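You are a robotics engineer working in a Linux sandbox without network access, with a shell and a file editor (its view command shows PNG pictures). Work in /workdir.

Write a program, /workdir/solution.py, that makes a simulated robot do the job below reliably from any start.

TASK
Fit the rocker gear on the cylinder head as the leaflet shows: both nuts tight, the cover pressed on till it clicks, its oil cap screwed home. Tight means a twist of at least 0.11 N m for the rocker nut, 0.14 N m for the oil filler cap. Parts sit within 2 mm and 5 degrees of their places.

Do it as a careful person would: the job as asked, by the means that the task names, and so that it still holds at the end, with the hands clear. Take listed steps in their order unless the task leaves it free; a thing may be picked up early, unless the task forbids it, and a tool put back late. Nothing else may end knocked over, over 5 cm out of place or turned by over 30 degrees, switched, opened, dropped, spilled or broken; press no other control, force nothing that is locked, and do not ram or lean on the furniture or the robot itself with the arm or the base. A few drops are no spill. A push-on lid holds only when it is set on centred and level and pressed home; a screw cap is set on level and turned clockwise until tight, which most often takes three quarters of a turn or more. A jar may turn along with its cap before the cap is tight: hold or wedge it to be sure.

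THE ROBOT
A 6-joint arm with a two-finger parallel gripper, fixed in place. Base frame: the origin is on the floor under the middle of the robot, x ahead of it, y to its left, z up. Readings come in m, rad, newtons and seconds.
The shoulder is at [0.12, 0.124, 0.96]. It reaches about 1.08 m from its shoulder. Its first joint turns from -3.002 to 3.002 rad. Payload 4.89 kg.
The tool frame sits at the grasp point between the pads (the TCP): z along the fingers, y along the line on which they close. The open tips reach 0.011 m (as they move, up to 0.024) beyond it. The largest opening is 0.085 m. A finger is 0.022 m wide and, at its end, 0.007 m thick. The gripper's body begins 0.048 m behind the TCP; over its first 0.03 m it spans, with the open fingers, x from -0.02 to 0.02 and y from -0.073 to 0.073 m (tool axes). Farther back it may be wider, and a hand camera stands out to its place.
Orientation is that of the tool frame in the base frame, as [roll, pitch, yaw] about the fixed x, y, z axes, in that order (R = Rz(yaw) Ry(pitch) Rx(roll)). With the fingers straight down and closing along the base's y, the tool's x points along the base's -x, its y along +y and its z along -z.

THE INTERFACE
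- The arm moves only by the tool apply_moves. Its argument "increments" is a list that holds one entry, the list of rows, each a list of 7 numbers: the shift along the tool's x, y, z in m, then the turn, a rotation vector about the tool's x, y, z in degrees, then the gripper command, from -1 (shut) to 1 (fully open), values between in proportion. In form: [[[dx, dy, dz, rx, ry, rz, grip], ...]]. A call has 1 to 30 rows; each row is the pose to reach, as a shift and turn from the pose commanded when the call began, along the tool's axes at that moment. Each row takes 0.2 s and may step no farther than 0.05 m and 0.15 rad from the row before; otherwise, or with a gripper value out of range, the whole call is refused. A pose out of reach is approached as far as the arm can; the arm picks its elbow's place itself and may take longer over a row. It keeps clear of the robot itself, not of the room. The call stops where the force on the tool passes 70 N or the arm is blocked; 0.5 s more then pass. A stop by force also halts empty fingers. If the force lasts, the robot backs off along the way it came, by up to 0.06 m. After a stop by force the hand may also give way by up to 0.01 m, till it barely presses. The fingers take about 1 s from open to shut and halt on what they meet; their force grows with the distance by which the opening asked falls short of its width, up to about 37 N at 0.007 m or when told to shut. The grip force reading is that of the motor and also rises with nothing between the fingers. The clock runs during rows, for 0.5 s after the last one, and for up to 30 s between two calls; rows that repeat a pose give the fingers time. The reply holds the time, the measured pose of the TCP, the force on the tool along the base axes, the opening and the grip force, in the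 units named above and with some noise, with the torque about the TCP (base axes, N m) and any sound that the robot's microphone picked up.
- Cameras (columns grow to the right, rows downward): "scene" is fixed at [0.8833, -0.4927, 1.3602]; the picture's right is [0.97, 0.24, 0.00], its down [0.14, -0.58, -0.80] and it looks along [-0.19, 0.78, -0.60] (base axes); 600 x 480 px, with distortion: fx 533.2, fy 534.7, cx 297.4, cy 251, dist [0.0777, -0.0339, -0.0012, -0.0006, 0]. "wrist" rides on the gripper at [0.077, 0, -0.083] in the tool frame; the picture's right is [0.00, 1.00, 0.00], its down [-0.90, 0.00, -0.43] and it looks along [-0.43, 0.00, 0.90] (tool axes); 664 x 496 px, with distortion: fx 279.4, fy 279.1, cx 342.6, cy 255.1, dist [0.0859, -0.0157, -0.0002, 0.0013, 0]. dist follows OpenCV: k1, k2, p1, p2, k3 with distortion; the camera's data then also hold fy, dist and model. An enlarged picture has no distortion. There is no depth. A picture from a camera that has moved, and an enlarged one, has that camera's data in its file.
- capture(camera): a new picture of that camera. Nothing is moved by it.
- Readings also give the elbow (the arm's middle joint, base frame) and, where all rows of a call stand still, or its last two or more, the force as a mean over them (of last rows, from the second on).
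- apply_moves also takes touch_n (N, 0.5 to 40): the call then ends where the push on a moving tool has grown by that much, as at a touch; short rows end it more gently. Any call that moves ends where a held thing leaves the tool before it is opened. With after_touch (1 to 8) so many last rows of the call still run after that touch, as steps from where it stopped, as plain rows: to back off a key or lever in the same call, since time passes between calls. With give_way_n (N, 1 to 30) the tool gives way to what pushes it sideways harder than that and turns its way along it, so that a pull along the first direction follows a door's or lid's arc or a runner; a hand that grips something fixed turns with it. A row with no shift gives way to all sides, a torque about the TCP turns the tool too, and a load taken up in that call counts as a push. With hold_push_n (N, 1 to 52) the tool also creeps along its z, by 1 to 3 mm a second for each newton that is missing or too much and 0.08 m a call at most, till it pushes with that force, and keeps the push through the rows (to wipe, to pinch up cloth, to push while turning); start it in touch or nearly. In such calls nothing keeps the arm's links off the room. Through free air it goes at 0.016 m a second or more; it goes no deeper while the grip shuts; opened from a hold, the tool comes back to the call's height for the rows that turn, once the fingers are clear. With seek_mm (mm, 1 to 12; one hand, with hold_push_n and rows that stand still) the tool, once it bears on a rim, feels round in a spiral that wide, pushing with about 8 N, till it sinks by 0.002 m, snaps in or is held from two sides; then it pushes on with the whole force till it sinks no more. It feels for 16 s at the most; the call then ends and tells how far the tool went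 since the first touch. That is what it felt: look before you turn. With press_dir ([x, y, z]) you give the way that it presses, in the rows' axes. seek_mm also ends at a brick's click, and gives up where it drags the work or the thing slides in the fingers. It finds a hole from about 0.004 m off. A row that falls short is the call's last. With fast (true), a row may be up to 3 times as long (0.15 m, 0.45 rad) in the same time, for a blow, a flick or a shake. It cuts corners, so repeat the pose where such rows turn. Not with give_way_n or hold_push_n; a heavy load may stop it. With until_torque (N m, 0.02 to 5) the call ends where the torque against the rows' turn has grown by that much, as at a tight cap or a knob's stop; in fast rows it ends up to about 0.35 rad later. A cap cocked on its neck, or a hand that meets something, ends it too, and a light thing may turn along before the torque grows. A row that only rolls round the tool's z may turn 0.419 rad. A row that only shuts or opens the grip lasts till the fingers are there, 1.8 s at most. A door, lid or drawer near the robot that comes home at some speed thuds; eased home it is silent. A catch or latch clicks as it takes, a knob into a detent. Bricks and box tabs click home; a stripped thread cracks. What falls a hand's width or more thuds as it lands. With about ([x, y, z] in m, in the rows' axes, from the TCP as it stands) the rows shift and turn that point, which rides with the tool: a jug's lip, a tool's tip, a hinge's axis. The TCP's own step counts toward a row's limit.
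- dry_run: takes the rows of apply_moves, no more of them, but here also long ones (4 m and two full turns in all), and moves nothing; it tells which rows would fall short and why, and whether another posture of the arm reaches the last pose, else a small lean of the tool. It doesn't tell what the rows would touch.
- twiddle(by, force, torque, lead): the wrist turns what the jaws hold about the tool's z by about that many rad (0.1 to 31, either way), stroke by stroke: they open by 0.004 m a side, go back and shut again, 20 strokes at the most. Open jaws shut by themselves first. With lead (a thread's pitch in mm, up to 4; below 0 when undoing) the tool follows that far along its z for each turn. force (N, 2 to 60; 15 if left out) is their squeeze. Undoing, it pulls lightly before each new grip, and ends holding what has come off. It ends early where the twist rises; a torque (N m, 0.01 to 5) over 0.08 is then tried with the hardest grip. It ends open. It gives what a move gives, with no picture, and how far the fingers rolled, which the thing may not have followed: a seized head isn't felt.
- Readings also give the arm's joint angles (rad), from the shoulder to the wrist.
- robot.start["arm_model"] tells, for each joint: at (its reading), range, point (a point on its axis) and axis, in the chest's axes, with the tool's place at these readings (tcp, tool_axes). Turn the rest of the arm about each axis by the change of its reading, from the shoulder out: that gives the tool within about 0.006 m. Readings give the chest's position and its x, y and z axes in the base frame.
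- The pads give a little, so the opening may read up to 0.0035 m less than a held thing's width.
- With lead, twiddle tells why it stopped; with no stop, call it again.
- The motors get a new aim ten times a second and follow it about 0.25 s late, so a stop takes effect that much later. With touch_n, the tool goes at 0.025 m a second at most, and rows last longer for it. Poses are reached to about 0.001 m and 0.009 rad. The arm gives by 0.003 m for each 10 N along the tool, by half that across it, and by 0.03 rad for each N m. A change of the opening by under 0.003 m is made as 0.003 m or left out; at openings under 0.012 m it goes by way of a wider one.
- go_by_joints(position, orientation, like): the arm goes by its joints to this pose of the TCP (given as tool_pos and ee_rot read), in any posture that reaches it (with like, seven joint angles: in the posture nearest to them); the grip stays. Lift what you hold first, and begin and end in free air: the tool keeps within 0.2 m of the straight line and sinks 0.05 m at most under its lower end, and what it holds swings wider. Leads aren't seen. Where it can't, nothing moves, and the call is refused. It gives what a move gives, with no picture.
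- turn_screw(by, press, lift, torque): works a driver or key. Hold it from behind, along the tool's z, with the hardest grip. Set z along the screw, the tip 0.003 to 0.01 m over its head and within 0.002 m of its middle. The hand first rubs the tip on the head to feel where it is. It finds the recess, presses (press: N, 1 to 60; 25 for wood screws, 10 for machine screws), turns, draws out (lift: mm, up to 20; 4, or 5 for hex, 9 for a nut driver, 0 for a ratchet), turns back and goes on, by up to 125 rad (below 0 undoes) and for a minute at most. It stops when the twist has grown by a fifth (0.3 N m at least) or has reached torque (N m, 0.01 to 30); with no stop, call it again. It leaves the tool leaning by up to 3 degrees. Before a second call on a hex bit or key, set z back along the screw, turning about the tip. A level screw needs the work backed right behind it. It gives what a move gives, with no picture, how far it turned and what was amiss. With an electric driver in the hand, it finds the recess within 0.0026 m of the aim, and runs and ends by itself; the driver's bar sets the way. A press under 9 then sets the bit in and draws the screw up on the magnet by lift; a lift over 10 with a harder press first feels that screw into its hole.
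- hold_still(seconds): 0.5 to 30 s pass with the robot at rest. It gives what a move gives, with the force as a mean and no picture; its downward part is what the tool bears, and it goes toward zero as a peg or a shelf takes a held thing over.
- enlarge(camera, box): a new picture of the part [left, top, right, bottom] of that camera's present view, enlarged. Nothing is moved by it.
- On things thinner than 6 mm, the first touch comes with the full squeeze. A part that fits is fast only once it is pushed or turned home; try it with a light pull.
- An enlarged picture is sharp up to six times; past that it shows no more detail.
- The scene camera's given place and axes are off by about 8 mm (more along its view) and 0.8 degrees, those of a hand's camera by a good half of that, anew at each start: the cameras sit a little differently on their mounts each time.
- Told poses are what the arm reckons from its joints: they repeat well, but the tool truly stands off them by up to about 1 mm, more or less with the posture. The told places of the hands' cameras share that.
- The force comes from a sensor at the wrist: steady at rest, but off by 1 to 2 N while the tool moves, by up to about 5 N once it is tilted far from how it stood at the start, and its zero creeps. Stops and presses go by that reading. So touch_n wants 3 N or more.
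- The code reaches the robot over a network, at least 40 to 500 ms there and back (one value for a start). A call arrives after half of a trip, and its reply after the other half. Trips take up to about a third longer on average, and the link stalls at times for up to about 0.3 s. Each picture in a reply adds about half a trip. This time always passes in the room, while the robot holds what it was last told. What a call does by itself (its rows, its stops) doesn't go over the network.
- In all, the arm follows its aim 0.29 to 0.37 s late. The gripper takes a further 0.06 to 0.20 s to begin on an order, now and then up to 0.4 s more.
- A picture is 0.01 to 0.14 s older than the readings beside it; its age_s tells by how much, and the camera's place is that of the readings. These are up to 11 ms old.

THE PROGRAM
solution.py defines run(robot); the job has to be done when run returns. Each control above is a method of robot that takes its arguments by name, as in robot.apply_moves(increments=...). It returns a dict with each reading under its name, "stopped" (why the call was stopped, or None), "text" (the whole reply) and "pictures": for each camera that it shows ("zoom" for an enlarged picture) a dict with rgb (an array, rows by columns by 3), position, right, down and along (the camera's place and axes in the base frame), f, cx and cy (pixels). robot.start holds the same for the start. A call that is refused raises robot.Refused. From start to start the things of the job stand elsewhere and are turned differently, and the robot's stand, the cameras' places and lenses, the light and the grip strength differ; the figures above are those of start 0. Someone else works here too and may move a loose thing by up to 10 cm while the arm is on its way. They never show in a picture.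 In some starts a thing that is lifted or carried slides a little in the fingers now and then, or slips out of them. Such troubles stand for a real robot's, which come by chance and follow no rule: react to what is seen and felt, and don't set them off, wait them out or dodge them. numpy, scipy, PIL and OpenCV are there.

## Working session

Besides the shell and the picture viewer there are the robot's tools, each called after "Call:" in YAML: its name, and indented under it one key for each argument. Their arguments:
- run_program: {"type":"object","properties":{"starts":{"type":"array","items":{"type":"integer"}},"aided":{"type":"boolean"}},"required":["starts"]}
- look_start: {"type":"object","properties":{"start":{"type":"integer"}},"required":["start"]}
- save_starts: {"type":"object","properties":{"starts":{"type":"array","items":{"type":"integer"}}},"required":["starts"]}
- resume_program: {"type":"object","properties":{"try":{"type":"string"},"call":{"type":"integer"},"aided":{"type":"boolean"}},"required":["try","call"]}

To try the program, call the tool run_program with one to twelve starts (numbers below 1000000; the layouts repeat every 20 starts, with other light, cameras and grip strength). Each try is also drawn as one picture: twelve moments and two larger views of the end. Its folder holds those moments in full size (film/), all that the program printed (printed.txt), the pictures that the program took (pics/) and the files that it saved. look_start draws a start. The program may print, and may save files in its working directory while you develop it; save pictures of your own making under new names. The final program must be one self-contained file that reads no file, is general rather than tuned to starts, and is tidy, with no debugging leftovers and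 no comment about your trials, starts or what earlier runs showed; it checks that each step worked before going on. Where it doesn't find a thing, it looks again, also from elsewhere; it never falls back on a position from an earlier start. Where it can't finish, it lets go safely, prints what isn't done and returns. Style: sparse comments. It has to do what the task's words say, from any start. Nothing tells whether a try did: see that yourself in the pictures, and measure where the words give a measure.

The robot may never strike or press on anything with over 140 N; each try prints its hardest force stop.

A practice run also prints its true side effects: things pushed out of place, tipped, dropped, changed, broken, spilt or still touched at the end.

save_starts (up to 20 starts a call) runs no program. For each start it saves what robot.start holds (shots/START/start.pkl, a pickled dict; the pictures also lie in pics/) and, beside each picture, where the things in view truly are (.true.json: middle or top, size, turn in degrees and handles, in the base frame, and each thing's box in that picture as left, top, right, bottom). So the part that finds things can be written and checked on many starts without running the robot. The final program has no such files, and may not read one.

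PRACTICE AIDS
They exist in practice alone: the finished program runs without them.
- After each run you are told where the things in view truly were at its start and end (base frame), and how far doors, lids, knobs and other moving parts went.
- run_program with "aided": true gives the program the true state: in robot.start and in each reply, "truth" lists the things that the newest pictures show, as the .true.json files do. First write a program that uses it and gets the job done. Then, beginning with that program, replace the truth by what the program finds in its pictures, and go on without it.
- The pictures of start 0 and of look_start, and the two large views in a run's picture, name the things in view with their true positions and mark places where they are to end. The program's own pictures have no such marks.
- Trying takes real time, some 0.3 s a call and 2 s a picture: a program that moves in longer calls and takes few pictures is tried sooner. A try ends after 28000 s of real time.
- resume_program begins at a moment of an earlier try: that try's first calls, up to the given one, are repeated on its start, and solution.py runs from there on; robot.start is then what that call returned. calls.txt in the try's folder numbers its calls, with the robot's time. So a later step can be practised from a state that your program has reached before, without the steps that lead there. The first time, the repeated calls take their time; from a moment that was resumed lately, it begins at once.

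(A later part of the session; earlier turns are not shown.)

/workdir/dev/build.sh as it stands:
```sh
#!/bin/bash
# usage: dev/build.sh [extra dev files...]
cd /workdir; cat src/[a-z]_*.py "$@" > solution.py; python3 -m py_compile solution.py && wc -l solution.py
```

```bash
cd /workdir && cat src/h_job.py
```

```text
# ---------------------------------------------------------------- handling

def nearest_seat(kind, seat, T):
    """The seat, turned about its axis as near to T as the part's shape allows."""
    yaw = yaw_of(inv(seat) @ T)
    if kind.turns and not kind.pitch:
        yaw -= wrap(yaw, 2 * np.pi / kind.turns)
    return seat @ flat(0, 0, 0, yaw)


class Handler(Finder):
    def approach(self, tool, opening):
        self.arm.jaws(opening)
        self.travel(self.arm.within_reach(tool))

    def pick(self, thing, plan):
        arm, width, name = self.arm, plan.grasp.width, thing.kind.name
        rise = way_up(plan.pick)
        self.approach(moved(plan.pick, rise * 0.04), width + 2 * plan.spare)
        if self.glance(arm.picture(surround(thing.model, thing.T, 0.008)), thing, 2) is None:
            raise Trouble("the %s has moved" % name)
        self.tried.append(plan.pick)
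        if arm.close_in(plan.pick, np.zeros(3), rise, (3, 0), touch_n=5) and norm(gap(arm.tool, plan.pick)[:3]) > 0.002:
            raise Trouble("the fingers met something on the way to the " + name)
        if self.room(moved(plan.pick, -rise * 0.003), arm.opening, self.solids()[:3]) < 0:
            arm.shift(-rise * 0.002, step=0.001, touch_n=3)  # a low grasp: down to what the part lies on
        arm.jaws(width - 0.008)
        if not max(width - 0.0045, 0.0007) < arm.opening < width + 0.003:
            arm.jaws(width + 2 * plan.spare)
            raise Trouble("the fingers missed the " + name)
        self.held, self.width, arm.holding = thing, width, True
        off = (inv(arm.tool) @ plan.pick)[:3, 3]
        self.in_hand = moved(inv(plan.grasp.tool), off * (1, 0, 1))
        arm.go(arm.within_reach(moved(arm.aim, UP * 0.04)), step=0.01)

    def let_go(self):
        self.held.T = self.arm.tool @ self.in_hand
        self.held, self.arm.holding = None, False
        self.arm.jaws(max(self.width + 0.008, 0.013))

    def back_off(self):
        arm = self.arm
        arm.go(arm.within_reach(moved(arm.aim, way_up(arm.aim) * 0.045)), step=0.01)

    def sight(self, target=None):
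        """Measures how the part sits in the fingers and, with the target in the picture, the head."""
        arm, model = self.arm, self.held.model
        points = surround(model, arm.tool @ self.in_hand, 0.008)
        view = arm.picture(points if target is None else np.r_[points, surround(model, target, 0.006)])
        T, axes = view.tool @ self.in_hand, view.tool[:3, :3]
        found = fit(model, T, [view], spread((0.6, 0.3, 0.3), (0.5, 0.5, 1), axes), reaches=(1.4, 1, 0.7, 0.5, 0.4))
        pads = apply(view.tool, (0, 0, tip_of(self.width) - 0.004))
        slid = search(model, [pivoted(T, pads, axes[:, 1] * rad(a)) for a in range(-24, 25, 4)], [view],
                      grid(8, 0, 12, 0.7, axes), 0.7)
        slid = best_fit(model, slid, [view], spread((3, 0.3, 3), (0.5, 6, 1), axes))
        if slid.quality > found.quality + 0.08:
            ray, shift = unit(apply(T, model.middle) - view.eye), apply(slid.T, model.middle) - apply(T, model.middle)
            seen = 2 * norm(np.cross(shift, ray))  # along the line of sight one picture tells little
            found = slid._replace(T=moved(slid.T, ray * (np.clip(shift @ ray, -seen, seen) - shift @ ray)))
        self.in_hand = inv(view.tool) @ found.T
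        if target is not None:
            self.head = fit(HEAD, self.head, [view], spread((0.4, 0.4, 0.15), 0.05),
                            self.solids()[3:] + [(model, found.T)], (1, 0.7, 0.5, 0.4)).T

    def set_down(self, goal):
        arm = self.arm
        self.carry(arm.within_reach(moved(goal @ inv(self.in_hand), UP * 0.045)))
        self.sight()
        tool = goal @ inv(self.in_hand)
        if not arm.go(arm.within_reach(moved(tool, UP * 0.036)), moved(tool, UP * 0.005), step=0.005, touch_n=4):
            arm.go(moved(tool, -UP * 0.004), step=0.001, touch_n=3)
        self.let_go()
        self.back_off()

    def on_stand(self, thing):
        """The poses of a part that needs its stand on that stand, if it is free."""
        if thing.stand is None or clearance(apply(thing.stand, thing.model.skin()), self.solids(thing)[2:]) < 0.002:
            return []
        return spun(thing.stand, thing.kind.turns or 24)

    def put_aside(self):
        """Sets the held part down on its stand or on a free place, the way up that it is."""
        arm, thing = self.arm, self.held
        thing.T = arm.tool @ self.in_hand
        goals = [T for T in self.on_stand(thing) if tilt_of(thing.T) < 0.3 and np.isfinite(arm.strain(T @ inv(self.in_hand)))]
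        goals = goals or [stood(thing.model, turn(UP * yaw) @ thing.T[:3, :3], spot)
                          for spot in self.free_spots(thing) for yaw in rad(np.arange(0, 360, 30))]
        self.set_down(min(goals, key=lambda T: arm.strain(T @ inv(self.in_hand))))

    def stopovers(self, thing):
        """Sets of poses for a part that can't go straight to its seat: upright if that can be,
        else with its top to the robot, from where the next grip can stand it up."""
        kind = thing.kind
        yield self.on_stand(thing)
        for rest in kind.rests:
            turned = [turn(UP * yaw) @ rest @ T[:3, :3] for yaw in rad(np.arange(0, 360, 30))
                      for T in spun(np.eye(4), 1 if rest[2, 2] > 0.99 else kind.turns or 12)]
            for height in (0, 0.004, 0.008):
                for spot in self.free_spots(thing):
                    inward = unit((self.arm.base - spot) * (1, 1, 0))
                    yield [stood(kind.model, R, spot + UP * height) for R in turned
                           if abs(R[2, 2]) > 0.5 or R[:, 2] @ inward > 0.6]

    def rearrange(self, thing):
        for goals in filter(None, self.stopovers(thing)):
            plan = self.plan(thing, goals, 0.045)
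            if plan:
                self.pick(thing, plan)
                thing.rests = thing.kind.rests if tilt_of(thing.T) > 1 else thing.rests
                return self.set_down(plan.goal)
        raise Trouble("there is no way to grip the " + thing.kind.name)

    def fetch(self, thing, step):
        """Brings a part to over its seat."""
        arm, kind = self.arm, thing.kind
        for _ in range(5):
            goals = spun(moved(self.head @ step.seat, UP * step.release), 24 if kind.pitch else kind.turns or 24)
            plan = self.plan(thing, goals, step.entry + 0.02, kind.pitch > 0)
            if plan:
                break
            self.rearrange(thing)
            self.find(thing)
        else:
            raise Trouble("the %s can't be stood upright" % kind.name)
        self.pick(thing, plan)
        goal = plan.goal
        if kind.pitch:
            goal = min(goals, key=lambda T: abs(arm.posture(T @ plan.grasp.tool).roll + 2.3))
        rise = max(self.head[2, 3] + 0.14 - goal[2, 3], step.entry + 0.02)
        self.carry(moved(goal, UP * rise) @ inv(self.in_hand))
        self.sight()


# ---------------------------------------------------------------- the job

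class Job(Handler):
    def seat_for(self, step, height):
        return moved(nearest_seat(step.kind, self.head @ step.seat, self.arm.tool @ self.in_hand), UP * height)

    def tool_for(self, step, height):
        return self.seat_for(step, height) @ inv(self.in_hand)

    def height(self, step):
        return (self.arm.tool @ self.in_hand)[2, 3] - (self.head @ step.seat)[2, 3]

    def lower(self, step, height, force, pace=0.002):
        return self.arm.go(moved(self.arm.aim, UP * (height - self.height(step))), step=pace, touch_n=force)

    def insert(self, step):
        """Enters the held part; where it meets the rim of its hole, tries a little to the side."""
        arm = self.arm
        for aside in ((0, 0), (0, 0), (0.9, 0), (-0.9, 0), (0, 0.9), (0, -0.9), (1.8, 0), (-1.8, 0)):
            arm.go(moved(arm.aim, UP * max(step.entry + 0.006 - self.height(step), 0)),
                   self.tool_for(step, step.entry + 0.008), step=0.005, touch_n=6)
            self.sight(self.seat_for(step, step.entry))
            free = arm.force
            arm.close_in(self.tool_for(step, step.entry + 0.001) @ mm(*aside, 0), self.in_hand[:3, 3], UP, touch_n=4)
            self.lower(step, step.entry - 0.005, 4, 0.001)
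            if self.catch_thread(step, free) if step.kind.pitch else self.height(step) < step.entry - 0.003:
                return free
        raise Trouble("the %s doesn't go in" % step.kind.name)

    def slide_home(self, step, free):
        arm = self.arm
        for _ in range(4):
            self.lower(step, step.release - 0.003, 8)
            if self.height(step) < step.release + 0.002:
                break
            arm.shift((arm.force - free).clip(-6, 6) * (1, 1, 0) * 0.15 * MM + UP * 0.001)

    def catch_thread(self, step, free):
        """Gives the part its first half turn. Returns whether it then holds against a light pull."""
        arm = self.arm
        start, axis = arm.aim, (arm.tool @ self.in_hand)[:3, 3]
        arm.follow([moved(pivoted(start, axis, -UP * a), -UP * (1 + step.kind.pitch * a / (2 * np.pi)) * MM)
                    for a in np.arange(0, 3.2, 0.14)])
        rest = moved(arm.tool, -UP * 0.0002)
        arm.go(moved(rest, UP * 0.002), step=0.001, rest=3)
        if arm.force[2] - free[2] < -2:
            arm.go(rest)
            return True
        arm.go(moved(start, UP * 0.008) @ inv(start) @ arm.aim, moved(start, UP * 0.008))
        return False

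    def tighten(self, thing, step):
        """Screws the part down, with the hand square on its axis, till it is tight."""
        arm, kind, seat = self.arm, step.kind, self.head @ step.seat
        part = flat(*seat[:2, 3], thing.T[2, 3], yaw_of(thing.T))
        grasp = min((g for g in kind.grasps if g.square and not g.cost),
                    key=lambda g: norm(gap(arm.tool, part @ g.tool)[3:]))
        if norm(gap(arm.tool, part @ grasp.tool)[:3]) > 0.01:
            self.approach(moved(part @ grasp.tool, UP * 0.04), grasp.width + 0.008)
        arm.go(part @ grasp.tool, step=0.005, touch_n=5)
        for _ in range(6):
            turns = (thing.T[2, 3] - seat[2, 3] + 0.003) / MM / kind.pitch
            if turns < 0.2:
                break
            reply = arm.call("twiddle", by=float(min(2 * np.pi * turns, 31)), force=20, torque=kind.torque, lead=kind.pitch)
            thing.T = arm.tool @ inv(grasp.tool)
            if "rose to the torque" in reply["text"]:
                return
        raise Trouble("the %s doesn't come tight" % kind.name)

    def press(self, free):
        """Pushes the held part down till it clicks."""
        arm = self.arm
        for _ in range(16):
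            clicked = "snap" in arm.heard or "click" in arm.heard
            if arm.force[2] - free[2] > (30 if clicked else 52):
                break
            arm.shift(-UP * 0.002)
        arm.go(moved(arm.tool, UP * 0.0003))
        if "snap" not in arm.heard and "click" not in arm.heard:
            raise Trouble("the %s doesn't click" % self.held.kind.name)

    def hang_gasket(self, step):
        """Lowers the gasket over the rim, its far side first, till the inner finger meets the rim."""
        arm = self.arm
        arm.go(self.tool_for(step, 0.06), step=0.01, touch_n=6)
        self.sight(self.seat_for(step, step.entry))
        tool = self.tool_for(step, step.entry)
        far = unit(((tool @ self.in_hand)[:3, 3] - tool[:3, 3]) * (1, 1, 0))
        tips = apply(tool, (0, 0, tip_of(self.width)))
        depth = self.head[2, 3] + RIM_TOP * MM - tips[2]
        tool = moved(pivoted(tool, tips + UP * depth, np.cross(UP, far) * rad(6)), UP * depth)
        if arm.go(moved(tool, UP * 0.012), step=0.01, touch_n=6):
            raise Trouble("the gasket met something")
        arm.close_in(moved(tool, UP * 0.005), self.in_hand[:3, 3], UP, touch_n=4)
        arm.go(moved(tool, -UP * 0.003), step=0.001, touch_n=3)

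    def nudge_gasket(self, thing):
        """Where the gasket hangs on the rim, pushes it in from the side on which it overhangs the deck;
        a corner that has dipped past the deck's edge is lifted on the leaning fingers."""
        arm, solids, half = self.arm, self.solids(thing), HEAD.solids[1].most[:2]
        ring = apply(inv(self.head) @ thing.T, GASKET.skin())
        outward = max(np.r_[np.eye(2), -np.eye(2)], key=lambda n: (ring[:, :2] @ n).max() - half @ np.abs(n))
        over = np.maximum(ring[:, :2] @ outward - half @ np.abs(outward), 1e-9) / MM
        spot = np.average(ring[:, :2], 0, over ** 3) * (1 - np.abs(outward)) + outward * half
        spot, outward = apply(self.head, np.r_[spot, 0]), self.head[:3, :2] @ outward
        low, wide = ring[:, 2].min() / MM, over.max() + 5
        ways = [(0, [(wide, 94), (wide, 54), (-1.5, 54)])]
        if wide > 12 and low < 61:
            ways = [(lean, [(wide, 94), (wide, low - 10), (1.5, low - 10), (1.5, 68), (-5, 68)]) for lean in (40, 25)] + ways
        for lean, way in ways:
            R = turn(np.cross(outward, -UP) * rad(lean)) @ np.c_[outward, np.cross(-UP, outward), -UP]
            edge = pose(spot + R @ (0.011, 0, -tip_of(0)), R)
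            tools = [moved(min(spun(edge, 2), key=arm.strain), (outward * d + UP * z) * MM) for d, z in way]
            if np.isfinite(arm.strain(np.array(tools))).all() and self.room(tools[1], 0, solids) > 0.001:
                self.approach(tools[0], 0)
                for tool in tools[1:]:
                    if arm.go(tool, step=0.002, touch_n=7):
                        break
                return arm.shift(outward * 0.006, step=0.005)
        raise Trouble("the gasket's edge can't be reached")

    def place(self, step):
        self.arm.heard = ""
        if step.kind is CORK_GASKET:
            self.hang_gasket(step)
        elif step.kind is ROCKER_COVER:
            self.press(self.insert(step))
        elif step.kind.pitch:
            self.insert(step)
        else:
            self.slide_home(step, self.insert(step))
        self.let_go()

    def within(self, T, step, height):
        """Whether a pose is on the step's seat, or up to height over it."""
        off = gap(nearest_seat(step.kind, self.head @ step.seat, T), T)
        return norm(off[:2]) < 0.0015 and -0.0015 < off[2] < height and norm(off[3:]) < rad(4)

    def seated(self, thing, step):
        """Whether the part is seen in its place. Its pose is left as it was seen."""
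        kind, others = thing.kind, self.solids(thing)[2:]
        seat = thing.T = nearest_seat(kind, self.head @ step.seat, thing.T)
        poses = spun(seat, 72)[:12] if kind is ROCKER_NUT else [seat]
        views = [self.arm.picture(surround(thing.model, seat, 0.012))]
        for needed in (0.6, 0.55, 0.5):
            found = search(thing.model, poses, views, grid(0, 0, 10, 0.7) + UP * 0.008, 0.8, others, 2)
            found = best_fit(thing.model, found, views, spread((0.7, 0.7, 4), 3), others)
            if found.quality > needed and self.within(found.T, step, 0.0015):
                thing.T = found.T
                return True
            if len(views) < 3:
                views.append(self.look(thing, views))
        thing.T = found.T
        return False

    def fallen(self, thing, T):
        while clearance(apply(moved(T, -UP * 0.003), thing.model.skin()), self.solids(thing)) > -0.0015:
            T = moved(T, -UP * 0.002)
        return T

    def recover(self):
        """Gets the hand clear and empty after a trouble. A part that slipped out did so a little way back."""
        arm, thing = self.arm, self.held
        if thing and not arm.holding:
            taken = thing.T
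            self.let_go()
            back = gap(thing.T, taken) * (1, 1, 0, 1, 1, 1)
            rows = max(norm(back[:2]) / CARRY_STEP, norm(back[3:]) / 0.13, 1)
            thing.guesses = [self.fallen(thing, nudged(thing.T, back * min(k / rows, 1))) for k in (0, 1, 2)] + [taken]
            thing.T, thing.rests, thing.lost = thing.guesses[1], thing.kind.rests, True
        self.back_off()
        if self.held:
            self.put_aside()

    def attempt(self, thing, step):
        """Does what is left to do of a step. Returns whether it is done."""
        kind = step.kind
        self.find(thing)
        if not (kind.pitch or kind is ROCKER_COVER) and self.within(thing.T, step, 0.0015):
            return True
        off = gap(nearest_seat(kind, self.head @ step.seat, thing.T), thing.T)
        hung = kind is CORK_GASKET and norm(off[:2]) < 0.02 and off[2] < 0.028 and norm(off[3:]) < rad(33)
        thing.nudges = (thing.nudges + 1) % 4 if hung else 0
        if thing.nudges:
            self.nudge_gasket(thing)
        elif not (kind.pitch and self.within(thing.T, step, step.entry - 0.001)):
            self.fetch(thing, step)
            self.place(step)
        if kind.pitch:
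            self.tighten(thing, step)
        self.back_off()
        return self.seated(thing, step)

    def disturbed(self, thing):
        """Looks the head over. Returns whether a fitted part has left its place, and so is to do again."""
        view = self.remembered(self.head[:3, 3])
        if thing.middle[2] > self.head[2, 3] + 0.055:
            return False
        for other in self.things:
            if other.step:
                T = self.glance(view, other, 1)
                if (T is None or not self.within(T, other.step, 0.003)) and not self.seated(other, other.step):
                    print("the %s has left its place" % other.kind.name)
                    other.step = None
                    return True
        return False

    def left(self):
        return [step for step in STEPS if not any(thing.step is step for thing in self.things)]

    def do(self, step):
        thing = min((t for t in self.things if t.kind is step.kind and not t.step),
                    key=lambda t: t.lost + norm(t.middle - self.head[:3, 3]))
        self.references, self.tried, shaken = [], [], False
        for _ in range(12):
            try:
                if shaken:
                    self.recover()
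                shaken = False
                if self.disturbed(thing):
                    return
                if self.attempt(thing, step):
                    thing.step = step
                    return
            except (Trouble, self.arm.robot.Refused) as trouble:
                print("%s; trying again" % trouble)
                shaken = True
        raise Stuck("the %s can't be brought to its place" % step.kind.name)

    def work(self):
        self.survey()
        for _ in range(len(STEPS) + 6):
            self.do(self.left()[0])
            if not self.left():
                return
        raise Stuck("parts keep leaving their places")

    def retire(self):
        arm = self.arm
        if self.held:
            self.recover()
        if self.head is not None:
            arm.go(arm.within_reach(moved(arm.aim, UP * max(self.head[2, 3] + 0.3 - arm.aim[2, 3], 0))))


def run(robot):
    job = Job(robot)
    try:
        job.work()
    except Exception as trouble:
        print("Stopped: %s. Not fitted: %s." % (trouble, ", ".join(step.kind.name for step in job.left())))
    try:
        job.retire()
    except (Trouble, robot.Refused) as trouble:
        print("The hand couldn't be cleared: %s." % trouble)
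```

```bash
cd /workdir && cat src/d_arm.py src/e_bench.py
```

```text
# ---------------------------------------------------------------- the arm

class Trouble(Exception):
    pass


class Stuck(Exception):
    """A trouble that another try won't mend."""


CAMERA = pose((0.077, 0, -0.083), turn((0, -np.arcsin(0.43), 0)) @ turn((0, 0, np.pi / 2)))
WIDEST = 0.085
ROLL_LIMIT = 2.9
Posture = namedtuple("Posture", "stretch rear roll level joints")


class Arm:
    def __init__(self, robot):
        self.robot = robot
        model = robot.start["arm_model"]
        point, axis = np.array(model["point"]) + robot.start["chest position"], np.array(model["axis"])
        self.base = point[0]
        self.upper, self.fore = (norm(np.cross(point[b] - point[a], axis[1])) for a, b in ((1, 3), (3, 4)))
        self.side = (point[5] - point[0]) @ axis[1]
        self.wrist = abs((point[6] - point[5]) @ axis[5])
        self.hand = (np.add(model["tcp"], robot.start["chest position"]) - point[5]) @ axis[6]
        self.grip, self.holding, self.heard = 1.0, False, ""
        self.lens, self.mount = View(robot.start["pictures"]["wrist"]), np.eye(4)
        self.read(robot.start)
        self.aim = self.tool
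        self.bias = self.lens.told[:3, 3] - (self.tool @ CAMERA)[:3, 3]

    def read(self, reply):
        self.reply = reply
        self.tool = pose(reply["tool_pos"], Rotation.from_euler("xyz", reply["ee_rot"]).as_matrix())
        self.force, self.opening = np.array(reply["force"]), reply["opening"]
        self.heard += reply["text"].partition("heard:")[2]
        return reply

    def posture(self, T):
        """For tool poses: the share of the arm's length that they need, how far the upper arm leans back,
        the last joint's angle, the tool's x where that angle is zero, and the places of the wrist's joints."""
        z = T[..., :3, 2]
        knuckle = T[..., :3, 3] - self.hand * z
        d = knuckle - self.base
        reach = np.maximum(np.hypot(d[..., 0], d[..., 1]), self.side)
        heading = np.arctan2(d[..., 1], d[..., 0]) - np.arcsin(self.side / reach)
        hinge = np.stack([-np.sin(heading), np.cos(heading), 0 * heading], -1)
        level = np.cross(hinge, z)
        level = level / np.maximum(norm(level, axis=-1, keepdims=True), 1e-9)
        wrist = knuckle + self.wrist * level
        d = wrist - self.side * hinge - self.base
        span = norm(d, axis=-1)
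        bend = np.arccos(np.clip((self.upper ** 2 + span ** 2 - self.fore ** 2) / (2 * self.upper * span), -1, 1))
        rear = bend - np.arctan2((d * np.cross(hinge, UP)).sum(-1), d[..., 2])
        roll = np.arctan2(-(T[..., :3, 1] * level).sum(-1), (T[..., :3, 0] * level).sum(-1))
        return Posture(span / (self.upper + self.fore), rear, roll, level, np.stack([knuckle, wrist, d + self.base], -2))

    def strain(self, T):
        """What a tool pose costs; infinite where the arm can't take it."""
        stretch, rear, roll, _, _ = self.posture(T)
        lean = np.arccos(np.clip(-T[..., 2, 2], -1, 1))
        cost = (0.6 * lean ** 2 + 0.03 * roll ** 2 + np.maximum(np.abs(roll) - 2.6, 0)
                + 25 * np.maximum(stretch - 0.965, 0) + 10 * np.maximum(0.35 - stretch, 0) + 5 * np.maximum(rear, 0))
        possible = (0.28 < stretch) & (stretch < 0.992) & (rear < rad(10)) & (np.abs(roll) < ROLL_LIMIT) & (lean < rad(56))
        return np.where(possible, cost, np.inf)

    def rolled(self, place, z, roll):
        level = self.posture(pose(place, np.c_[z, z, z])).level
        x = turn(z * roll) @ level
        return pose(place, np.c_[x, np.cross(z, x), z])

    def within_reach(self, T):
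        """T, moved towards the robot or away from it as far as the arm needs."""
        inward = unit((self.base - T[:3, 3]) * (1, 1, 0))
        for _ in range(200):
            stretch = self.posture(T).stretch
            if 0.27 < stretch < 0.994:
                break
            T = moved(T, inward * 0.003 * np.sign(stretch - 0.5))
        return T

    def line(self, A, B, step=0.04):
        """Poses from A to B, turning the way that the last joint allows."""
        roll_a, roll_b = self.posture(A).roll, self.posture(B).roll
        lean = turn_of(swing(A[:3, 2], B[:3, 2]))
        count = int(np.ceil(max(norm(B[:3, 3] - A[:3, 3]) / step, (abs(roll_b - roll_a) + norm(lean)) / 0.13, 1)))
        while True:
            poses = [self.rolled(A[:3, 3] + s * (B[:3, 3] - A[:3, 3]), turn(s * lean) @ A[:3, 2],
                                 roll_a + s * (roll_b - roll_a)) for s in np.arange(1, count + 1) / count]
            if max(norm(gap(a, b)[3:]) for a, b in zip([A] + poses, poses)) < 0.145:
                return poses
            count += 1 + count // 8

    def follow(self, poses, **options):
        """Sends the poses as rows. Returns whether a touch or a twist that was asked for ended it."""
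        for k in range(0, len(poses), 30):
            steps = [inv(self.aim) @ T for T in poses[k:k + 30]]
            rows = [[float(v) for v in (*S[:3, 3], *np.degrees(turn_of(S[:3, :3])), self.grip)] for S in steps]
            reply = self.read(self.robot.apply_moves(increments=[rows], **options))
            self.aim = poses[k:k + 30][-1]
            off = gap(self.aim, self.tool)
            if reply["stopped"] or "out of reach" in reply["text"]:
                self.aim = self.tool
            elif norm(self.force) < 4:
                self.aim = nudged(self.aim, (0.3 if norm(off[:3]) < 0.004 else 0.9) * off)
            why = reply["stopped"] or ""
            if self.holding and ("left" in why or "slip" in why or self.opening < (self.grip + 1) * WIDEST / 2 + 0.0007):
                self.holding = False
                raise Trouble("the part left the fingers")
            if "as was asked" in why:
                return True
            if why or "out of reach" in reply["text"]:
                raise Trouble("the arm was stopped: " + (why or "out of reach"))
        return False

    def go(self, *targets, step=0.04, rest=1, **options):
        poses = [self.aim]
        for T in targets:
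            poses += [self.within_reach(P) for P in self.line(poses[-1], T, step)]
        return self.follow(poses[1:] + poses[-1:] * rest, **options)

    def shift(self, by, **options):
        return self.go(moved(self.aim, by), **options)

    def close_in(self, T, point, way, strides=(4, 2.7, 1.3, 0), **options):
        """Comes to T along way in short strides, correcting a point of the tool after each."""
        for stride in strides:
            target = moved(T, way * stride * MM)
            if self.go(target, step=0.005, rest=2, **options):
                return True
            self.aim = moved(self.aim, 0.4 * (apply(self.tool, point) - apply(self.aim, point)))
        return False

    def jaws(self, opening):
        self.grip = float(np.clip(2 * opening / WIDEST - 1, -1, 1))
        self.follow([self.aim] * 3)

    def call(self, name, **arguments):
        reply = self.read(getattr(self.robot, name)(**arguments))
        self.aim = self.tool
        return reply

    def picture(self, points=None):
        """A picture from the hand's camera, enlarged to show the points if they are given."""
        size, reply = self.lens.size, None
        if points is not None:
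            pixels = self.lens.project(points, self.tool @ CAMERA @ self.mount)
            low, high = np.clip(pixels.min(0), 0, size), np.clip(pixels.max(0), 0, size)
            half = size / 2 * max(((high - low) / size).max() * 1.06, 1 / 6)
            if half[0] < 0.42 * size[0]:
                middle = np.clip((low + high) / 2, half, size - half)
                reply = self.robot.enlarge(camera="wrist", box=[int(v) for v in (*(middle - half), *(middle + half))])
        reply = reply or self.robot.capture(camera="wrist")
        if "tool_pos" in reply:
            self.read(reply)
        view = View(reply["pictures"].get("zoom") or reply["pictures"]["wrist"])
        self.bias = 0.85 * self.bias + 0.15 * (view.told[:3, 3] - (self.tool @ CAMERA)[:3, 3])
        view.told = moved(view.told, -self.bias)
        view.tool, view.framed = view.told @ inv(CAMERA), points
        view.hand = [(hand_model(round(self.opening / MM)), view.tool)]
        view.correct(self.mount)
        return view

    def scene(self):
        return View(self.robot.capture(camera="scene")["pictures"]["scene"])


# ---------------------------------------------------------------- the bench and the ways about it

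class Thing:
    def __init__(self, kind, T):
        self.kind, self.model, self.T = kind, kind.model, T
        self.stand = T if kind in (PUSHROD, CORK_GASKET) else None
        self.step, self.lost, self.guesses, self.nudges = None, False, [], 0
        self.rests = kind.rests if kind is ROCKER_NUT else kind.rests[:1]

    @property
    def middle(self):
        return apply(self.T, self.model.middle)


Plan = namedtuple("Plan", "grasp pick goal spare")
CARRY_HEIGHT, CARRY_STEP = 0.035, 0.02


def distances(points, solids, far=0.03):
    centre = points.mean(0)
    radius = norm(points - centre, axis=1).max()
    least = np.full(len(points), far)
    for model, T in solids:
        if norm(apply(T, model.middle) - centre) < radius + model.radius + far:
            least = np.minimum(least, model.distance(apply(inv(T), points), far))
    return least


def clearance(points, solids, slack=0.0):
    return (distances(points, solids, 0.03 + np.max(slack)) - slack).min()


def way_up(tool):
    """The steepest way out of a grasp that keeps the pads in their planes."""
    return unit(UP - tool[:3, 1] * tool[2, 1])


def lowest(model, T):
    return apply(T, model.corners)[:, 2].min()


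def stood(model, R, place):
    """The model turned by R, its middle over place and its lowest point on it."""
    T = pose(place - R @ model.middle, R)
    return moved(T, UP * (place[2] - lowest(model, T)))


def spun(T, count):
    return [T @ flat(0, 0, 0, 2 * np.pi * k / count) for k in range(count)]


class Bench:
    def __init__(self, robot):
        self.arm = Arm(robot)
        self.board = self.head = None
        self.things, self.references, self.tried = [], [], []
        self.held = self.in_hand = None

    def solids(self, *without):
        fixed = [(ROOM, self.board), (BOARD, self.board), (HEAD, self.head)]
        parts = [(t.model, t.T) for t in self.things if not t.lost and t is not self.held and t not in without]
        return [(model, T) for model, T in fixed + parts if T is not None]

    def room(self, tool, opening, solids):
        """The hand's and the wrist's clearance; more is asked of them the farther from the fingertips."""
        skin = hand_skin(round(opening / MM))
        slack = 0.06 * np.maximum(-skin[:, 2] - 0.01, 0)
        return min(clearance(apply(tool, skin), solids, slack),
                   clearance(self.arm.posture(tool).joints, solids[:1], 0.07))

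    def room_to_grip(self, tool, width, spare, solids):
        rise = way_up(tool)
        least = self.room(tool, width, solids)
        for height in (0, 0.008, 0.02, 0.04):
            if least > 0:
                least = min(least, self.room(moved(tool, rise * height), width + 2 * spare, solids) + height / 10)
        return least

    def travel(self, goal):
        """Takes the empty hand to a pose in free air, over whatever stands between."""
        arm, solids = self.arm, self.solids()
        start = arm.aim
        level = max(start[2, 3], goal[2, 3])
        if norm(goal[:2, 3] - start[:2, 3]) > 0.17:
            level = max(level, self.board[2, 3] + 0.125)
        for level in level + np.arange(0, 0.3, 0.015):
            a, b = (moved(T, UP * (level - T[2, 3])) for T in (start, goal))
            if all(self.room(arm.within_reach(T), arm.opening, solids) > 0.012 for T in arm.line(a, b, 0.012)):
                break
        arm.go(a, b, goal)

    def carry(self, goal):
        """Takes the held part to a pose, unhurried and no higher than what stands between asks for."""
        arm, solids, skin = self.arm, self.solids(), self.held.model.skin(6)

        def height(T):
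            T = moved(T, UP * (self.board[2, 3] + CARRY_HEIGHT - lowest(self.held.model, T @ self.in_hand)))
            while min(self.room(T, arm.opening, solids), clearance(apply(T @ self.in_hand, skin), solids)) < 0.014:
                T = moved(T, UP * 0.008)
            return T[2, 3]

        way = [arm.aim] + [arm.within_reach(T) for T in arm.line(arm.aim, goal, CARRY_STEP)]
        heights = np.pad([height(T) for T in way], 1, "edge")
        heights = np.max([heights[:-2], heights[1:-1], heights[2:]], 0)
        arm.go(*[moved(T, UP * (z - T[2, 3])) for T, z in zip(way, heights)], goal, step=CARRY_STEP * 1.01)

    def plan(self, thing, goals, lift, square=False):
        """The best grasp that suits the part both where it lies and at one of the goals; one that was
        tried before counts as worse."""
        arm, kind = self.arm, thing.kind
        solids = self.solids(thing)

        def strain(tools, outermost, floor, rise):
            raised = tools.copy()
            raised[..., 2, 3] += rise
            above = (tools[..., None, 2, :] * outermost).sum(-1).min(-1) > min(floor, self.board[2, 3]) + 0.0008
            return np.where(above, np.maximum(arm.strain(tools), arm.strain(raised)), np.inf)

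        picks = thing.T @ kind.holds
        first = kind.costs + strain(picks, kind.outermost, lowest(thing.model, thing.T), 0.04)
        for T in self.tried:
            apart = norm(picks[:, :3, 3] - T[:3, 3], axis=1) / 0.005 + norm(np.cross(picks[:, :3, 1], T[:3, 1]), axis=1) / 0.3
            first += np.exp(-apart ** 2)
        if square:
            first[[not g.square for g in kind.grasps]] = np.inf
        usable = np.flatnonzero(np.isfinite(first))
        costs = first[usable, None] + strain(np.array(goals)[None] @ kind.tools[usable, None],
                                             kind.outermost[usable, None], np.inf, lift)
        at_pick, at_goal, best, least = {}, {}, None, np.inf
        for index in np.argsort(costs, axis=None):
            row, column = divmod(index, len(goals))
            if costs[row, column] >= least or len(at_pick) + len(at_goal) > (60 if best else 400):
                break
            grasp, pick = kind.grasps[usable[row]], picks[usable[row]]
            if row not in at_pick:
                at_pick[row] = max((min(self.room_to_grip(pick, grasp.width, spare, solids), 0.7 * spare), spare)
                                   for spare in (0.008, 0.004))
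            room, spare = at_pick[row]
            if room < 0.0008:
                continue
            put = goals[column] @ grasp.tool
            key = tuple(np.round(put[:3].ravel(), 3))
            if key not in at_goal:
                at_goal[key] = self.room_to_grip(put, grasp.width, 0.004, solids)
            room = min(room, at_goal[key])
            cost = costs[row, column] + 600 * max(0.0025 - room, 0)
            if room >= 0.0008 and cost < least:
                best, least = Plan(grasp, pick, goals[column], spare), cost
        return best

    def free_spots(self, thing):
        """Places on the board with room all round, the handiest first."""
        spots = apply(self.board, grid(300, 120, 0, 20))
        solids = self.solids(thing)[2:]
        stands = np.vstack([apply(self.board, s.low) for s in BOARD.solids[2:]]
                           + [apply(T, model.corners) for model, T in solids])
        room = norm(spots[:, None, :2] - stands[:, :2], axis=2).min(1) - thing.model.radius
        cost = (15 * np.maximum(0.1 - room, 0) + norm(spots - thing.middle, axis=1)
                + 4 * np.maximum(np.abs(norm((spots - self.arm.base)[:, :2], axis=1) - 0.66) - 0.1, 0))
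        chosen = []
        for k in np.argsort(cost):
            if room[k] > 0.015 and all(norm(spots[k] - spot) > 0.08 for spot in chosen):
                chosen.append(spots[k])
        return chosen[:4]
```

```bash
cd /workdir && cat src/g_find.py
```

```text
# ---------------------------------------------------------------- finding

CELL = 0.002
TABLE_EDGE = -0.201


def tints(rgb, blur=0.8, black=8):
    """Redness, yellowness and brightness, as logarithms."""
    r, g, b = np.moveaxis(np.log(cv2.GaussianBlur(rgb.astype(np.float32), (0, 0), blur) + black), -1, 0)
    return np.stack([r - g, g - b, (r + g) / 2], -1)


def top_view(view, image, frame, half, step):
    """The image as it lies on a level plane, where that shows, and the plane's points."""
    x, y = np.meshgrid(*(np.arange(-h, h + step / 2, step) for h in half))
    points = apply(frame, np.stack([x, y, 0 * x], -1))
    pixels = view.project(points)
    shown = view.within(pixels) & ((points - view.eye) @ view.T[:3, 2] > 0.05)
    return cv2.remap(image, pixels.astype(np.float32), None, cv2.INTER_LINEAR), shown, points


def find_board(view, base):
    """The board's pose, from the oblong of its size that holds the most wood, and how well it fits."""
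    tint = tints(view.rgb)
    red, yellow, light = np.moveaxis(tint - np.median(tint, (0, 1)), -1, 0)
    wood = ((yellow > 0.11) & (yellow < 0.45) & (np.abs(red - 0.5 * yellow) < 0.1) & (light > -0.6)).astype(np.uint8)
    pixel = np.unravel_index(cv2.distanceTransform(cv2.medianBlur(wood, 15), cv2.DIST_L2, 3).argmax(), wood.shape)[::-1]
    size, found = BOARD.solids[0].most[:2] * 2 / 0.008, []
    for z in np.arange(0.5, min(1.0, view.eye[2] - 0.15), 0.02):
        centre = view.on_level([pixel], z)[0]
        votes, shown, _ = top_view(view, 2 * wood.astype(np.float32) - 1, flat(*centre), (0.8, 0.8), 0.008)
        best = -np.inf, None
        for yaw in range(0, 180, 3):
            turned = cv2.warpAffine(votes * shown, cv2.getRotationMatrix2D((100, 100), yaw, 1), votes.shape)
            inner, middle, outer = (cv2.boxFilter(turned, -1, tuple(int(s) // 2 * 2 + 1 for s in size + grow),
                                                  normalize=False, borderType=0) for grow in (-8, 0, 8))
            score = 2 * middle - outer - 0.8 * inner
            row, column = np.unravel_index(score.argmax(), score.shape)
            if score.max() > best[0]:
                best = score.max(), flat(*centre, rad(yaw)) @ flat((column - 100) * 0.008, (row - 100) * 0.008, 0)
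        found.append(best)
    poses = [T for _, T in sorted(found, key=lambda f: -f[0])[:4]]
    poses = [max(spun(T, 2), key=lambda P: P[:3, 1] @ (P[:3, 3] - base)) for T in poses]
    return max((fit(BOARD, T, [view], spread(20, (1, 1, 3)), reaches=(12, 9, 6, 4, 3, 3)) for T in poses),
               key=lambda f: f.quality, default=Fit(None, 0, 0, 0))


def ramp(x, low, high):
    return np.clip((x - low) / (high - low), 0, 1)


def likeness(tint, colour, beyond):
    """How much each cell looks like a part of that colour, from its tint beside the wood's and from
    how far beyond the board's edge it lies."""
    red, yellow, _ = np.moveaxis(tint, -1, 0)
    if colour == "red":
        return ramp(red - yellow, 0.3, 0.7)
    if colour == "yellow":
        return ramp(yellow - red, 0.15, 0.4)
    if colour == "brown":
        return ramp(red, 0.08, 0.2) * ramp(yellow, 0.05, 0.2)
    if colour == "no wood":
        return ramp(-yellow, 0.08, 0.2) * (beyond < -0.02)
    weight = (beyond > 0.006).astype(np.float32)
    for _ in range(2):
        table = cv2.blur(tint * weight[..., None], (35, 35)) / (cv2.blur(weight, (35, 35))[..., None] + 1e-6)
        weight *= np.exp(-(norm(tint - table, axis=-1) / 0.2) ** 2)
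    contrast = np.fmin(np.where(beyond < 0.005, norm(tint * (3, 3, 0.6), axis=-1), 1),
                       np.where(beyond > -0.005, norm((tint - table) * (3, 3, 1.1), axis=-1), 1))
    return ramp(contrast, 0.2, 0.7) * ramp(yellow, 0.2, 0.05) * ramp(red - yellow, 0.45, 0.3)


def bulk(model):
    return min(model.radius, 1.5 * np.ptp(model.corners, axis=0).min())


def grain_for(model):
    return np.clip(model.radius / MM / 25, 1.0, 2.5)


def peaks(like, points, model):
    spot, ground = (cv2.GaussianBlur(like, (0, 0), share * bulk(model) / CELL) for share in (0.45, 1.2))
    like, places = spot - ground, []
    while len(places) < 6 and like.max() > 0.08:
        places.append(points[np.unravel_index(like.argmax(), like.shape)])
        like[norm(points - places[-1], axis=-1) < 0.9 * model.radius + 0.006] = 0
    return places


def filled(like, points, eye, model, T):
    """How much more of the colour lies within the model's outline than round it."""
    near = norm(np.cross(points - eye, unit(apply(T, model.middle) - eye)), axis=-1) < 2 * model.radius
    inside = np.zeros(like.shape, np.uint8)
    inside[near] = hidden(points[near] + 0.06 * (points[near] - eye), eye, [(model, T)])
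    ring = cv2.dilate(inside, np.ones((11, 11))) - cv2.dilate(inside, np.ones((3, 3)))
    return (like * inside).sum() / (inside.sum() + 1) - (like * ring).sum() / (ring.sum() + 1)


def changes(view, before, level):
    """For each pixel, how surely the view differs from an earlier one from the same place."""
    pixels = np.stack(np.meshgrid(*map(np.arange, view.size)), -1)
    there = before.project(view.on_level(pixels, level)).reshape(pixels.shape).astype(np.float32)
    now, then = tints(view.rgb, 1.2, 60), cv2.remap(tints(before.rgb, 1.2, 60), there, None, cv2.INTER_LINEAR)
    then += np.median(now - then, (0, 1))
    off = np.maximum(now - cv2.dilate(then, np.ones((3, 3))), cv2.erode(then, np.ones((3, 3))) - now).clip(0)
    new = ramp(norm(off * (2, 2, 1), axis=-1), 0.03, 0.09).astype(np.float32) * before.within(there)
    return cv2.morphologyEx(new, cv2.MORPH_OPEN, np.ones((3, 3)))


def first_hit(eye, point, solids):
    way = np.linspace(eye, point + 0.1 * (point - eye), 200)
    return way[np.argmax(distances(way, solids) < 0.001)]


class Finder(Lookout):
    def on_bench(self, view, image):
        return top_view(view, image, self.board @ mm(0, -18, 7), (0.48, 0.2), CELL)

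    def colour_map(self, view, colour, known):
        """Where on the bench a view shows the colour with no known thing to explain it."""
        tint, shown, points = self.on_bench(view, tints(view.rgb))
        eye, spots = apply(inv(self.board), view.eye), apply(inv(self.board), points)
        on_board, on_table = (eye + (spots - eye) * (eye[2] - z) / (eye[2] - spots[0, 0, 2]) for z in (0, -BOARD_THICKNESS * MM))
        shown &= on_table[..., 1] > TABLE_EDGE
        beyond = np.where(shown, (np.abs(on_board) - BOARD.solids[0].most)[..., :2].max(-1), np.nan)
        wood = np.median(tint[beyond < -0.02], 0) if (beyond < -0.02).any() else 0
        like = (likeness(tint - wood, colour, beyond) * shown).astype(np.float32)
        explained = np.zeros(like.shape, np.uint8)
        explained[like > 0] = hidden(points[like > 0], view.eye, known + view.hand)
        return like * (1 - cv2.dilate(explained, np.ones((5, 5)))), points

    def candidates(self, thing, view, like, points, anyhow=False):
        """Scored sets of poses, one for each peak of like; anyhow: not only flat on the bench."""
        kind, model, known = thing.kind, thing.model, self.solids(thing)
        reach, grain = (model.radius - 0.6 * bulk(model)) / MM + 5, grain_for(model)
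        for place in peaks(like, points, model):
            place = first_hit(view.eye, place, known) + unit(view.eye - place) * 0.007 if anyhow else place
            poses = [T for rest in thing.rests for T in self.restings(kind, place, rest)]
            poses = search(model, poses, [view], grid(reach, reach, 0, grain), grain, known[1:], 12)
            poses = [(score, T) for score, T in poses if clearance(apply(T, model.skin()), known[1:]) > -0.004][:3]
            if anyhow:
                loose = search(model, tumbled(kind, place + UP * 0.15 * model.radius), [view],
                               grid(reach, reach, 0, 1.6 * grain), 1.6 * grain, (), 6)
                poses += narrowed(model, loose, [view], grid(4, 4, 12, (grain, grain, 6)), grain, (), 3)
            fits = [best_fit(model, [found], [view], spread((5, 5, 1), 5), known[1:]) for found in poses]
            scores = [0.6 * f.quality + 0.4 * f.weakest + filled(like, points, view.eye, model, f.T) for f in fits]
            if max(scores, default=0) > 0.5:
                yield max(scores), [fits[k].T for k in np.argsort(scores)[::-1]]

    def by_colour(self, thing, view):
        return list(self.candidates(thing, view, *self.colour_map(view, thing.kind.colour, self.solids(thing)[1:])))

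    def by_change(self, thing, view, before, had):
        """Candidates from what is new in a view; in the one before it the thing was at had."""
        new = changes(view, before, self.board[2, 3] + 0.03)
        outline = cv2.convexHull(view.project(apply(had, thing.model.corners)).astype(np.int32))
        there = cv2.fillConvexPoly(np.zeros(new.shape, np.uint8), outline, 1)
        if new[there > 0].sum() < 0.1 * there.sum():
            yield 2.0, [had]
        new *= 1 - cv2.dilate(there, np.ones((5, 5)))
        view = view.only(new)
        edges = ramp(norm(np.dstack(view.slope(0.8)), axis=-1), 0.1, 0.3).astype(np.float32)
        like, shown, points = self.on_bench(view, cv2.dilate(new * edges, np.ones((5, 5))))
        like[like > 0] *= ~hidden(points[like > 0], view.eye, view.hand)
        yield from self.candidates(thing, view, like * shown, points, True)

    def by_guess(self, thing, views):
        model, others, grain = thing.model, self.solids(thing)[1:], grain_for(thing.model)
        found = []
        for guess in thing.guesses:
            poses = search(model, swayed(model, guess, 12), views, grid(12, 12, 6, (grain, grain, 6)), grain, others, 2)
            credit, T = self.best_of(thing, [(0, guess)] + poses, views)
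            if credit > 0.3:
                found.append((2.5 * credit, [T]))
        return found

    def find_bench(self):
        arm = self.arm
        start = moved(arm.aim, UP * 0.08)
        for swing_by in (0.4, -0.4, 0.8, -0.8, 0):
            for camera in (arm.scene, arm.picture):
                found = find_board(camera(), arm.base)
                if found.quality > 0.5:
                    self.board = flat(*found.T[:3, 3], yaw_of(found.T))
                    return
            arm.go(moved(arm.aim, UP * (start[2, 3] - arm.aim[2, 3])), pose(arm.base, turn(UP * swing_by)) @ pose(-arm.base) @ start)
        raise Stuck("the work board isn't to be seen")

    def fit_board(self, views, reach, rise):
        found = search(BOARD, [self.board @ flat(0, 0, 0, rad(a)) for a in (-2, -1, 0, 1, 2)], views,
                       grid(reach, reach, rise, (3, 3, 7)), 4, self.solids()[2:], 3)
        self.board = max((fit(BOARD, T, views, spread((10, 10, rise / 5 + 0.1), (0.02, 0.02, 2)), self.solids()[2:],
                              (6, 4, 3, 2, 2)) for _, T in found), key=lambda f: f.quality).T

    def find_head(self, views):
        found = []
        for view in views:
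            for place in peaks(*self.colour_map(view, "no wood", []), HEAD)[:2]:
                poses = spun(flat(*place[:2], self.board[2, 3]), 48)
                poses = [T for _, T in search(HEAD, poses, [view], grid(80, 80, 0, 4), 4, keep=3)]
                found += search(HEAD, [T @ flat(0, 0, 0, rad(a)) for T in poses for a in (-3, 0, 3)], views,
                                grid(16, 16, 16, (2, 2, 8)), 3, keep=1)
        score, head = max(found, key=lambda f: f[0], default=(0, None))
        self.head = head if score > 0.2 else None

    def tiles(self):
        return [apply(self.board, (x, -0.02, 0)) for x in (-0.28, 0, 0.28)]

    def survey(self):
        self.find_bench()
        views = []
        for _ in range(3):
            views = [self.overview(place, views[k:k + 1]) for k, place in enumerate(self.tiles())]
            self.fit_board(views, 54, 49)
            self.find_head(views)
            if self.head is not None and self.calibrate():
                break
        else:
            raise Stuck("the cylinder head can't be made out")
        for view in views:
            view.correct(self.arm.mount)
        self.board[2, 3] = self.head[2, 3]
        self.fit_board(views, 27, 0)
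        shifts = grid(6, 6, 0, 0.5)
        evidence = sum(view.slide(kind.model, self.board @ T, shifts, MM, [])[0] for view in views for kind, T in ON_STANDS)
        self.board = moved(self.board, shifts[evidence.argmax()])
        self.things = [Thing(kind, self.board @ T) for kind, T in ON_STANDS]
        for kind in LOOSE:
            thing = Thing(kind, self.board)
            score, poses = max((f for view in views for f in self.by_colour(thing, view)),
                               key=lambda f: f[0], default=(0, [thing.T]))
            thing.T, thing.lost = poses[0], score < 0.9
            self.things.append(thing)

    def sightings(self, thing):
        """Candidates for a lost thing, look after look: first in pictures taken again from where the
        earlier ones were, then by its colour all over the bench, then that from other sides."""
        near, seen = thing.middle, {}
        views = [self.view_from(before.tool, before.framed) for before, _ in self.references]
        found = self.by_guess(thing, views)
        for view, (before, had) in zip(views, self.references):
            found += self.by_change(thing, view, before, had[thing]) if thing.model.radius < 0.05 else self.by_colour(thing, view)
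        yield found
        places = [near] + sorted(self.tiles(), key=lambda place: norm(place - near))
        for k in 2 * list(range(len(places))):
            if k in seen:
                thing.rests = thing.kind.rests
            seen[k] = [self.overview(places[k], seen.get(k, ()))]
            yield self.by_colour(thing, seen[k][0])

    def seek(self, thing):
        last, tried = thing.T, []
        thing.lost = True
        for found in self.sightings(thing):
            count = len(tried)
            for score, (thing.T, *guesses) in sorted(found, key=lambda f: -f[0]):
                if len(tried) < count + 3 and sum(norm(thing.middle - place) < 0.015 for place in tried) < 1 + (score > 1):
                    tried.append(thing.middle)
                    if self.locate(thing, guesses, LIKELY if score > 0.9 else SURE):
                        return True
        thing.T = last
        return False

    def glance(self, view, thing, reach):
        """The thing's pose in the view, within about reach (mm) of its place; None if it is plainly not there."""
        others = self.solids(thing)[1:]
        (_, T), = search(thing.model, [thing.T], [view], grid(reach, reach, 0, 0.7), 1.0, others)
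        found = fit(thing.model, T, [view], spread(1.5, 3), others, (1.4, 1, 0.7))
        return thing.T if found.points < 20 else found.T if found.quality > 0.35 else None

    def remembered(self, place):
        """An overview; the first two of a step are kept, to tell later what has changed."""
        view = self.overview(place)
        if len(self.references) < 2:
            self.references.append((view, {t: t.T for t in self.things}))
        return view

    def look_round(self, thing):
        view = self.remembered(thing.middle)
        for other in self.things:
            near = not (other is thing or other.step or other.lost) and norm(other.middle - thing.middle) < 0.2
            if near and self.glance(view, other, 3) is None and not self.locate(other):
                self.seek(other)

    def find(self, thing):
        """Measures a thing's pose, and makes sure of what lies round it."""
        if not thing.lost:
            self.look_round(thing)
        if thing.lost or not self.locate(thing):
            if not self.seek(thing):
                raise Stuck("the %s isn't to be found" % thing.kind.name)
            self.look_round(thing)
```

```bash
cd /workdir && dev/build.sh dev/hooks.py && tail -5 solution.py && cp -r src /tmp/src_026
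```

```text
2261 solution.py
        say("CRASH", traceback.format_exc())
        raise
    finally:
        Job = _Job
    say("END real %.0f cpu %.0f" % (time.time() - DEV["t0"], time.process_time()), "MB", resource.getrusage(resource.RUSAGE_SELF).ru_maxrss >> 10)
```

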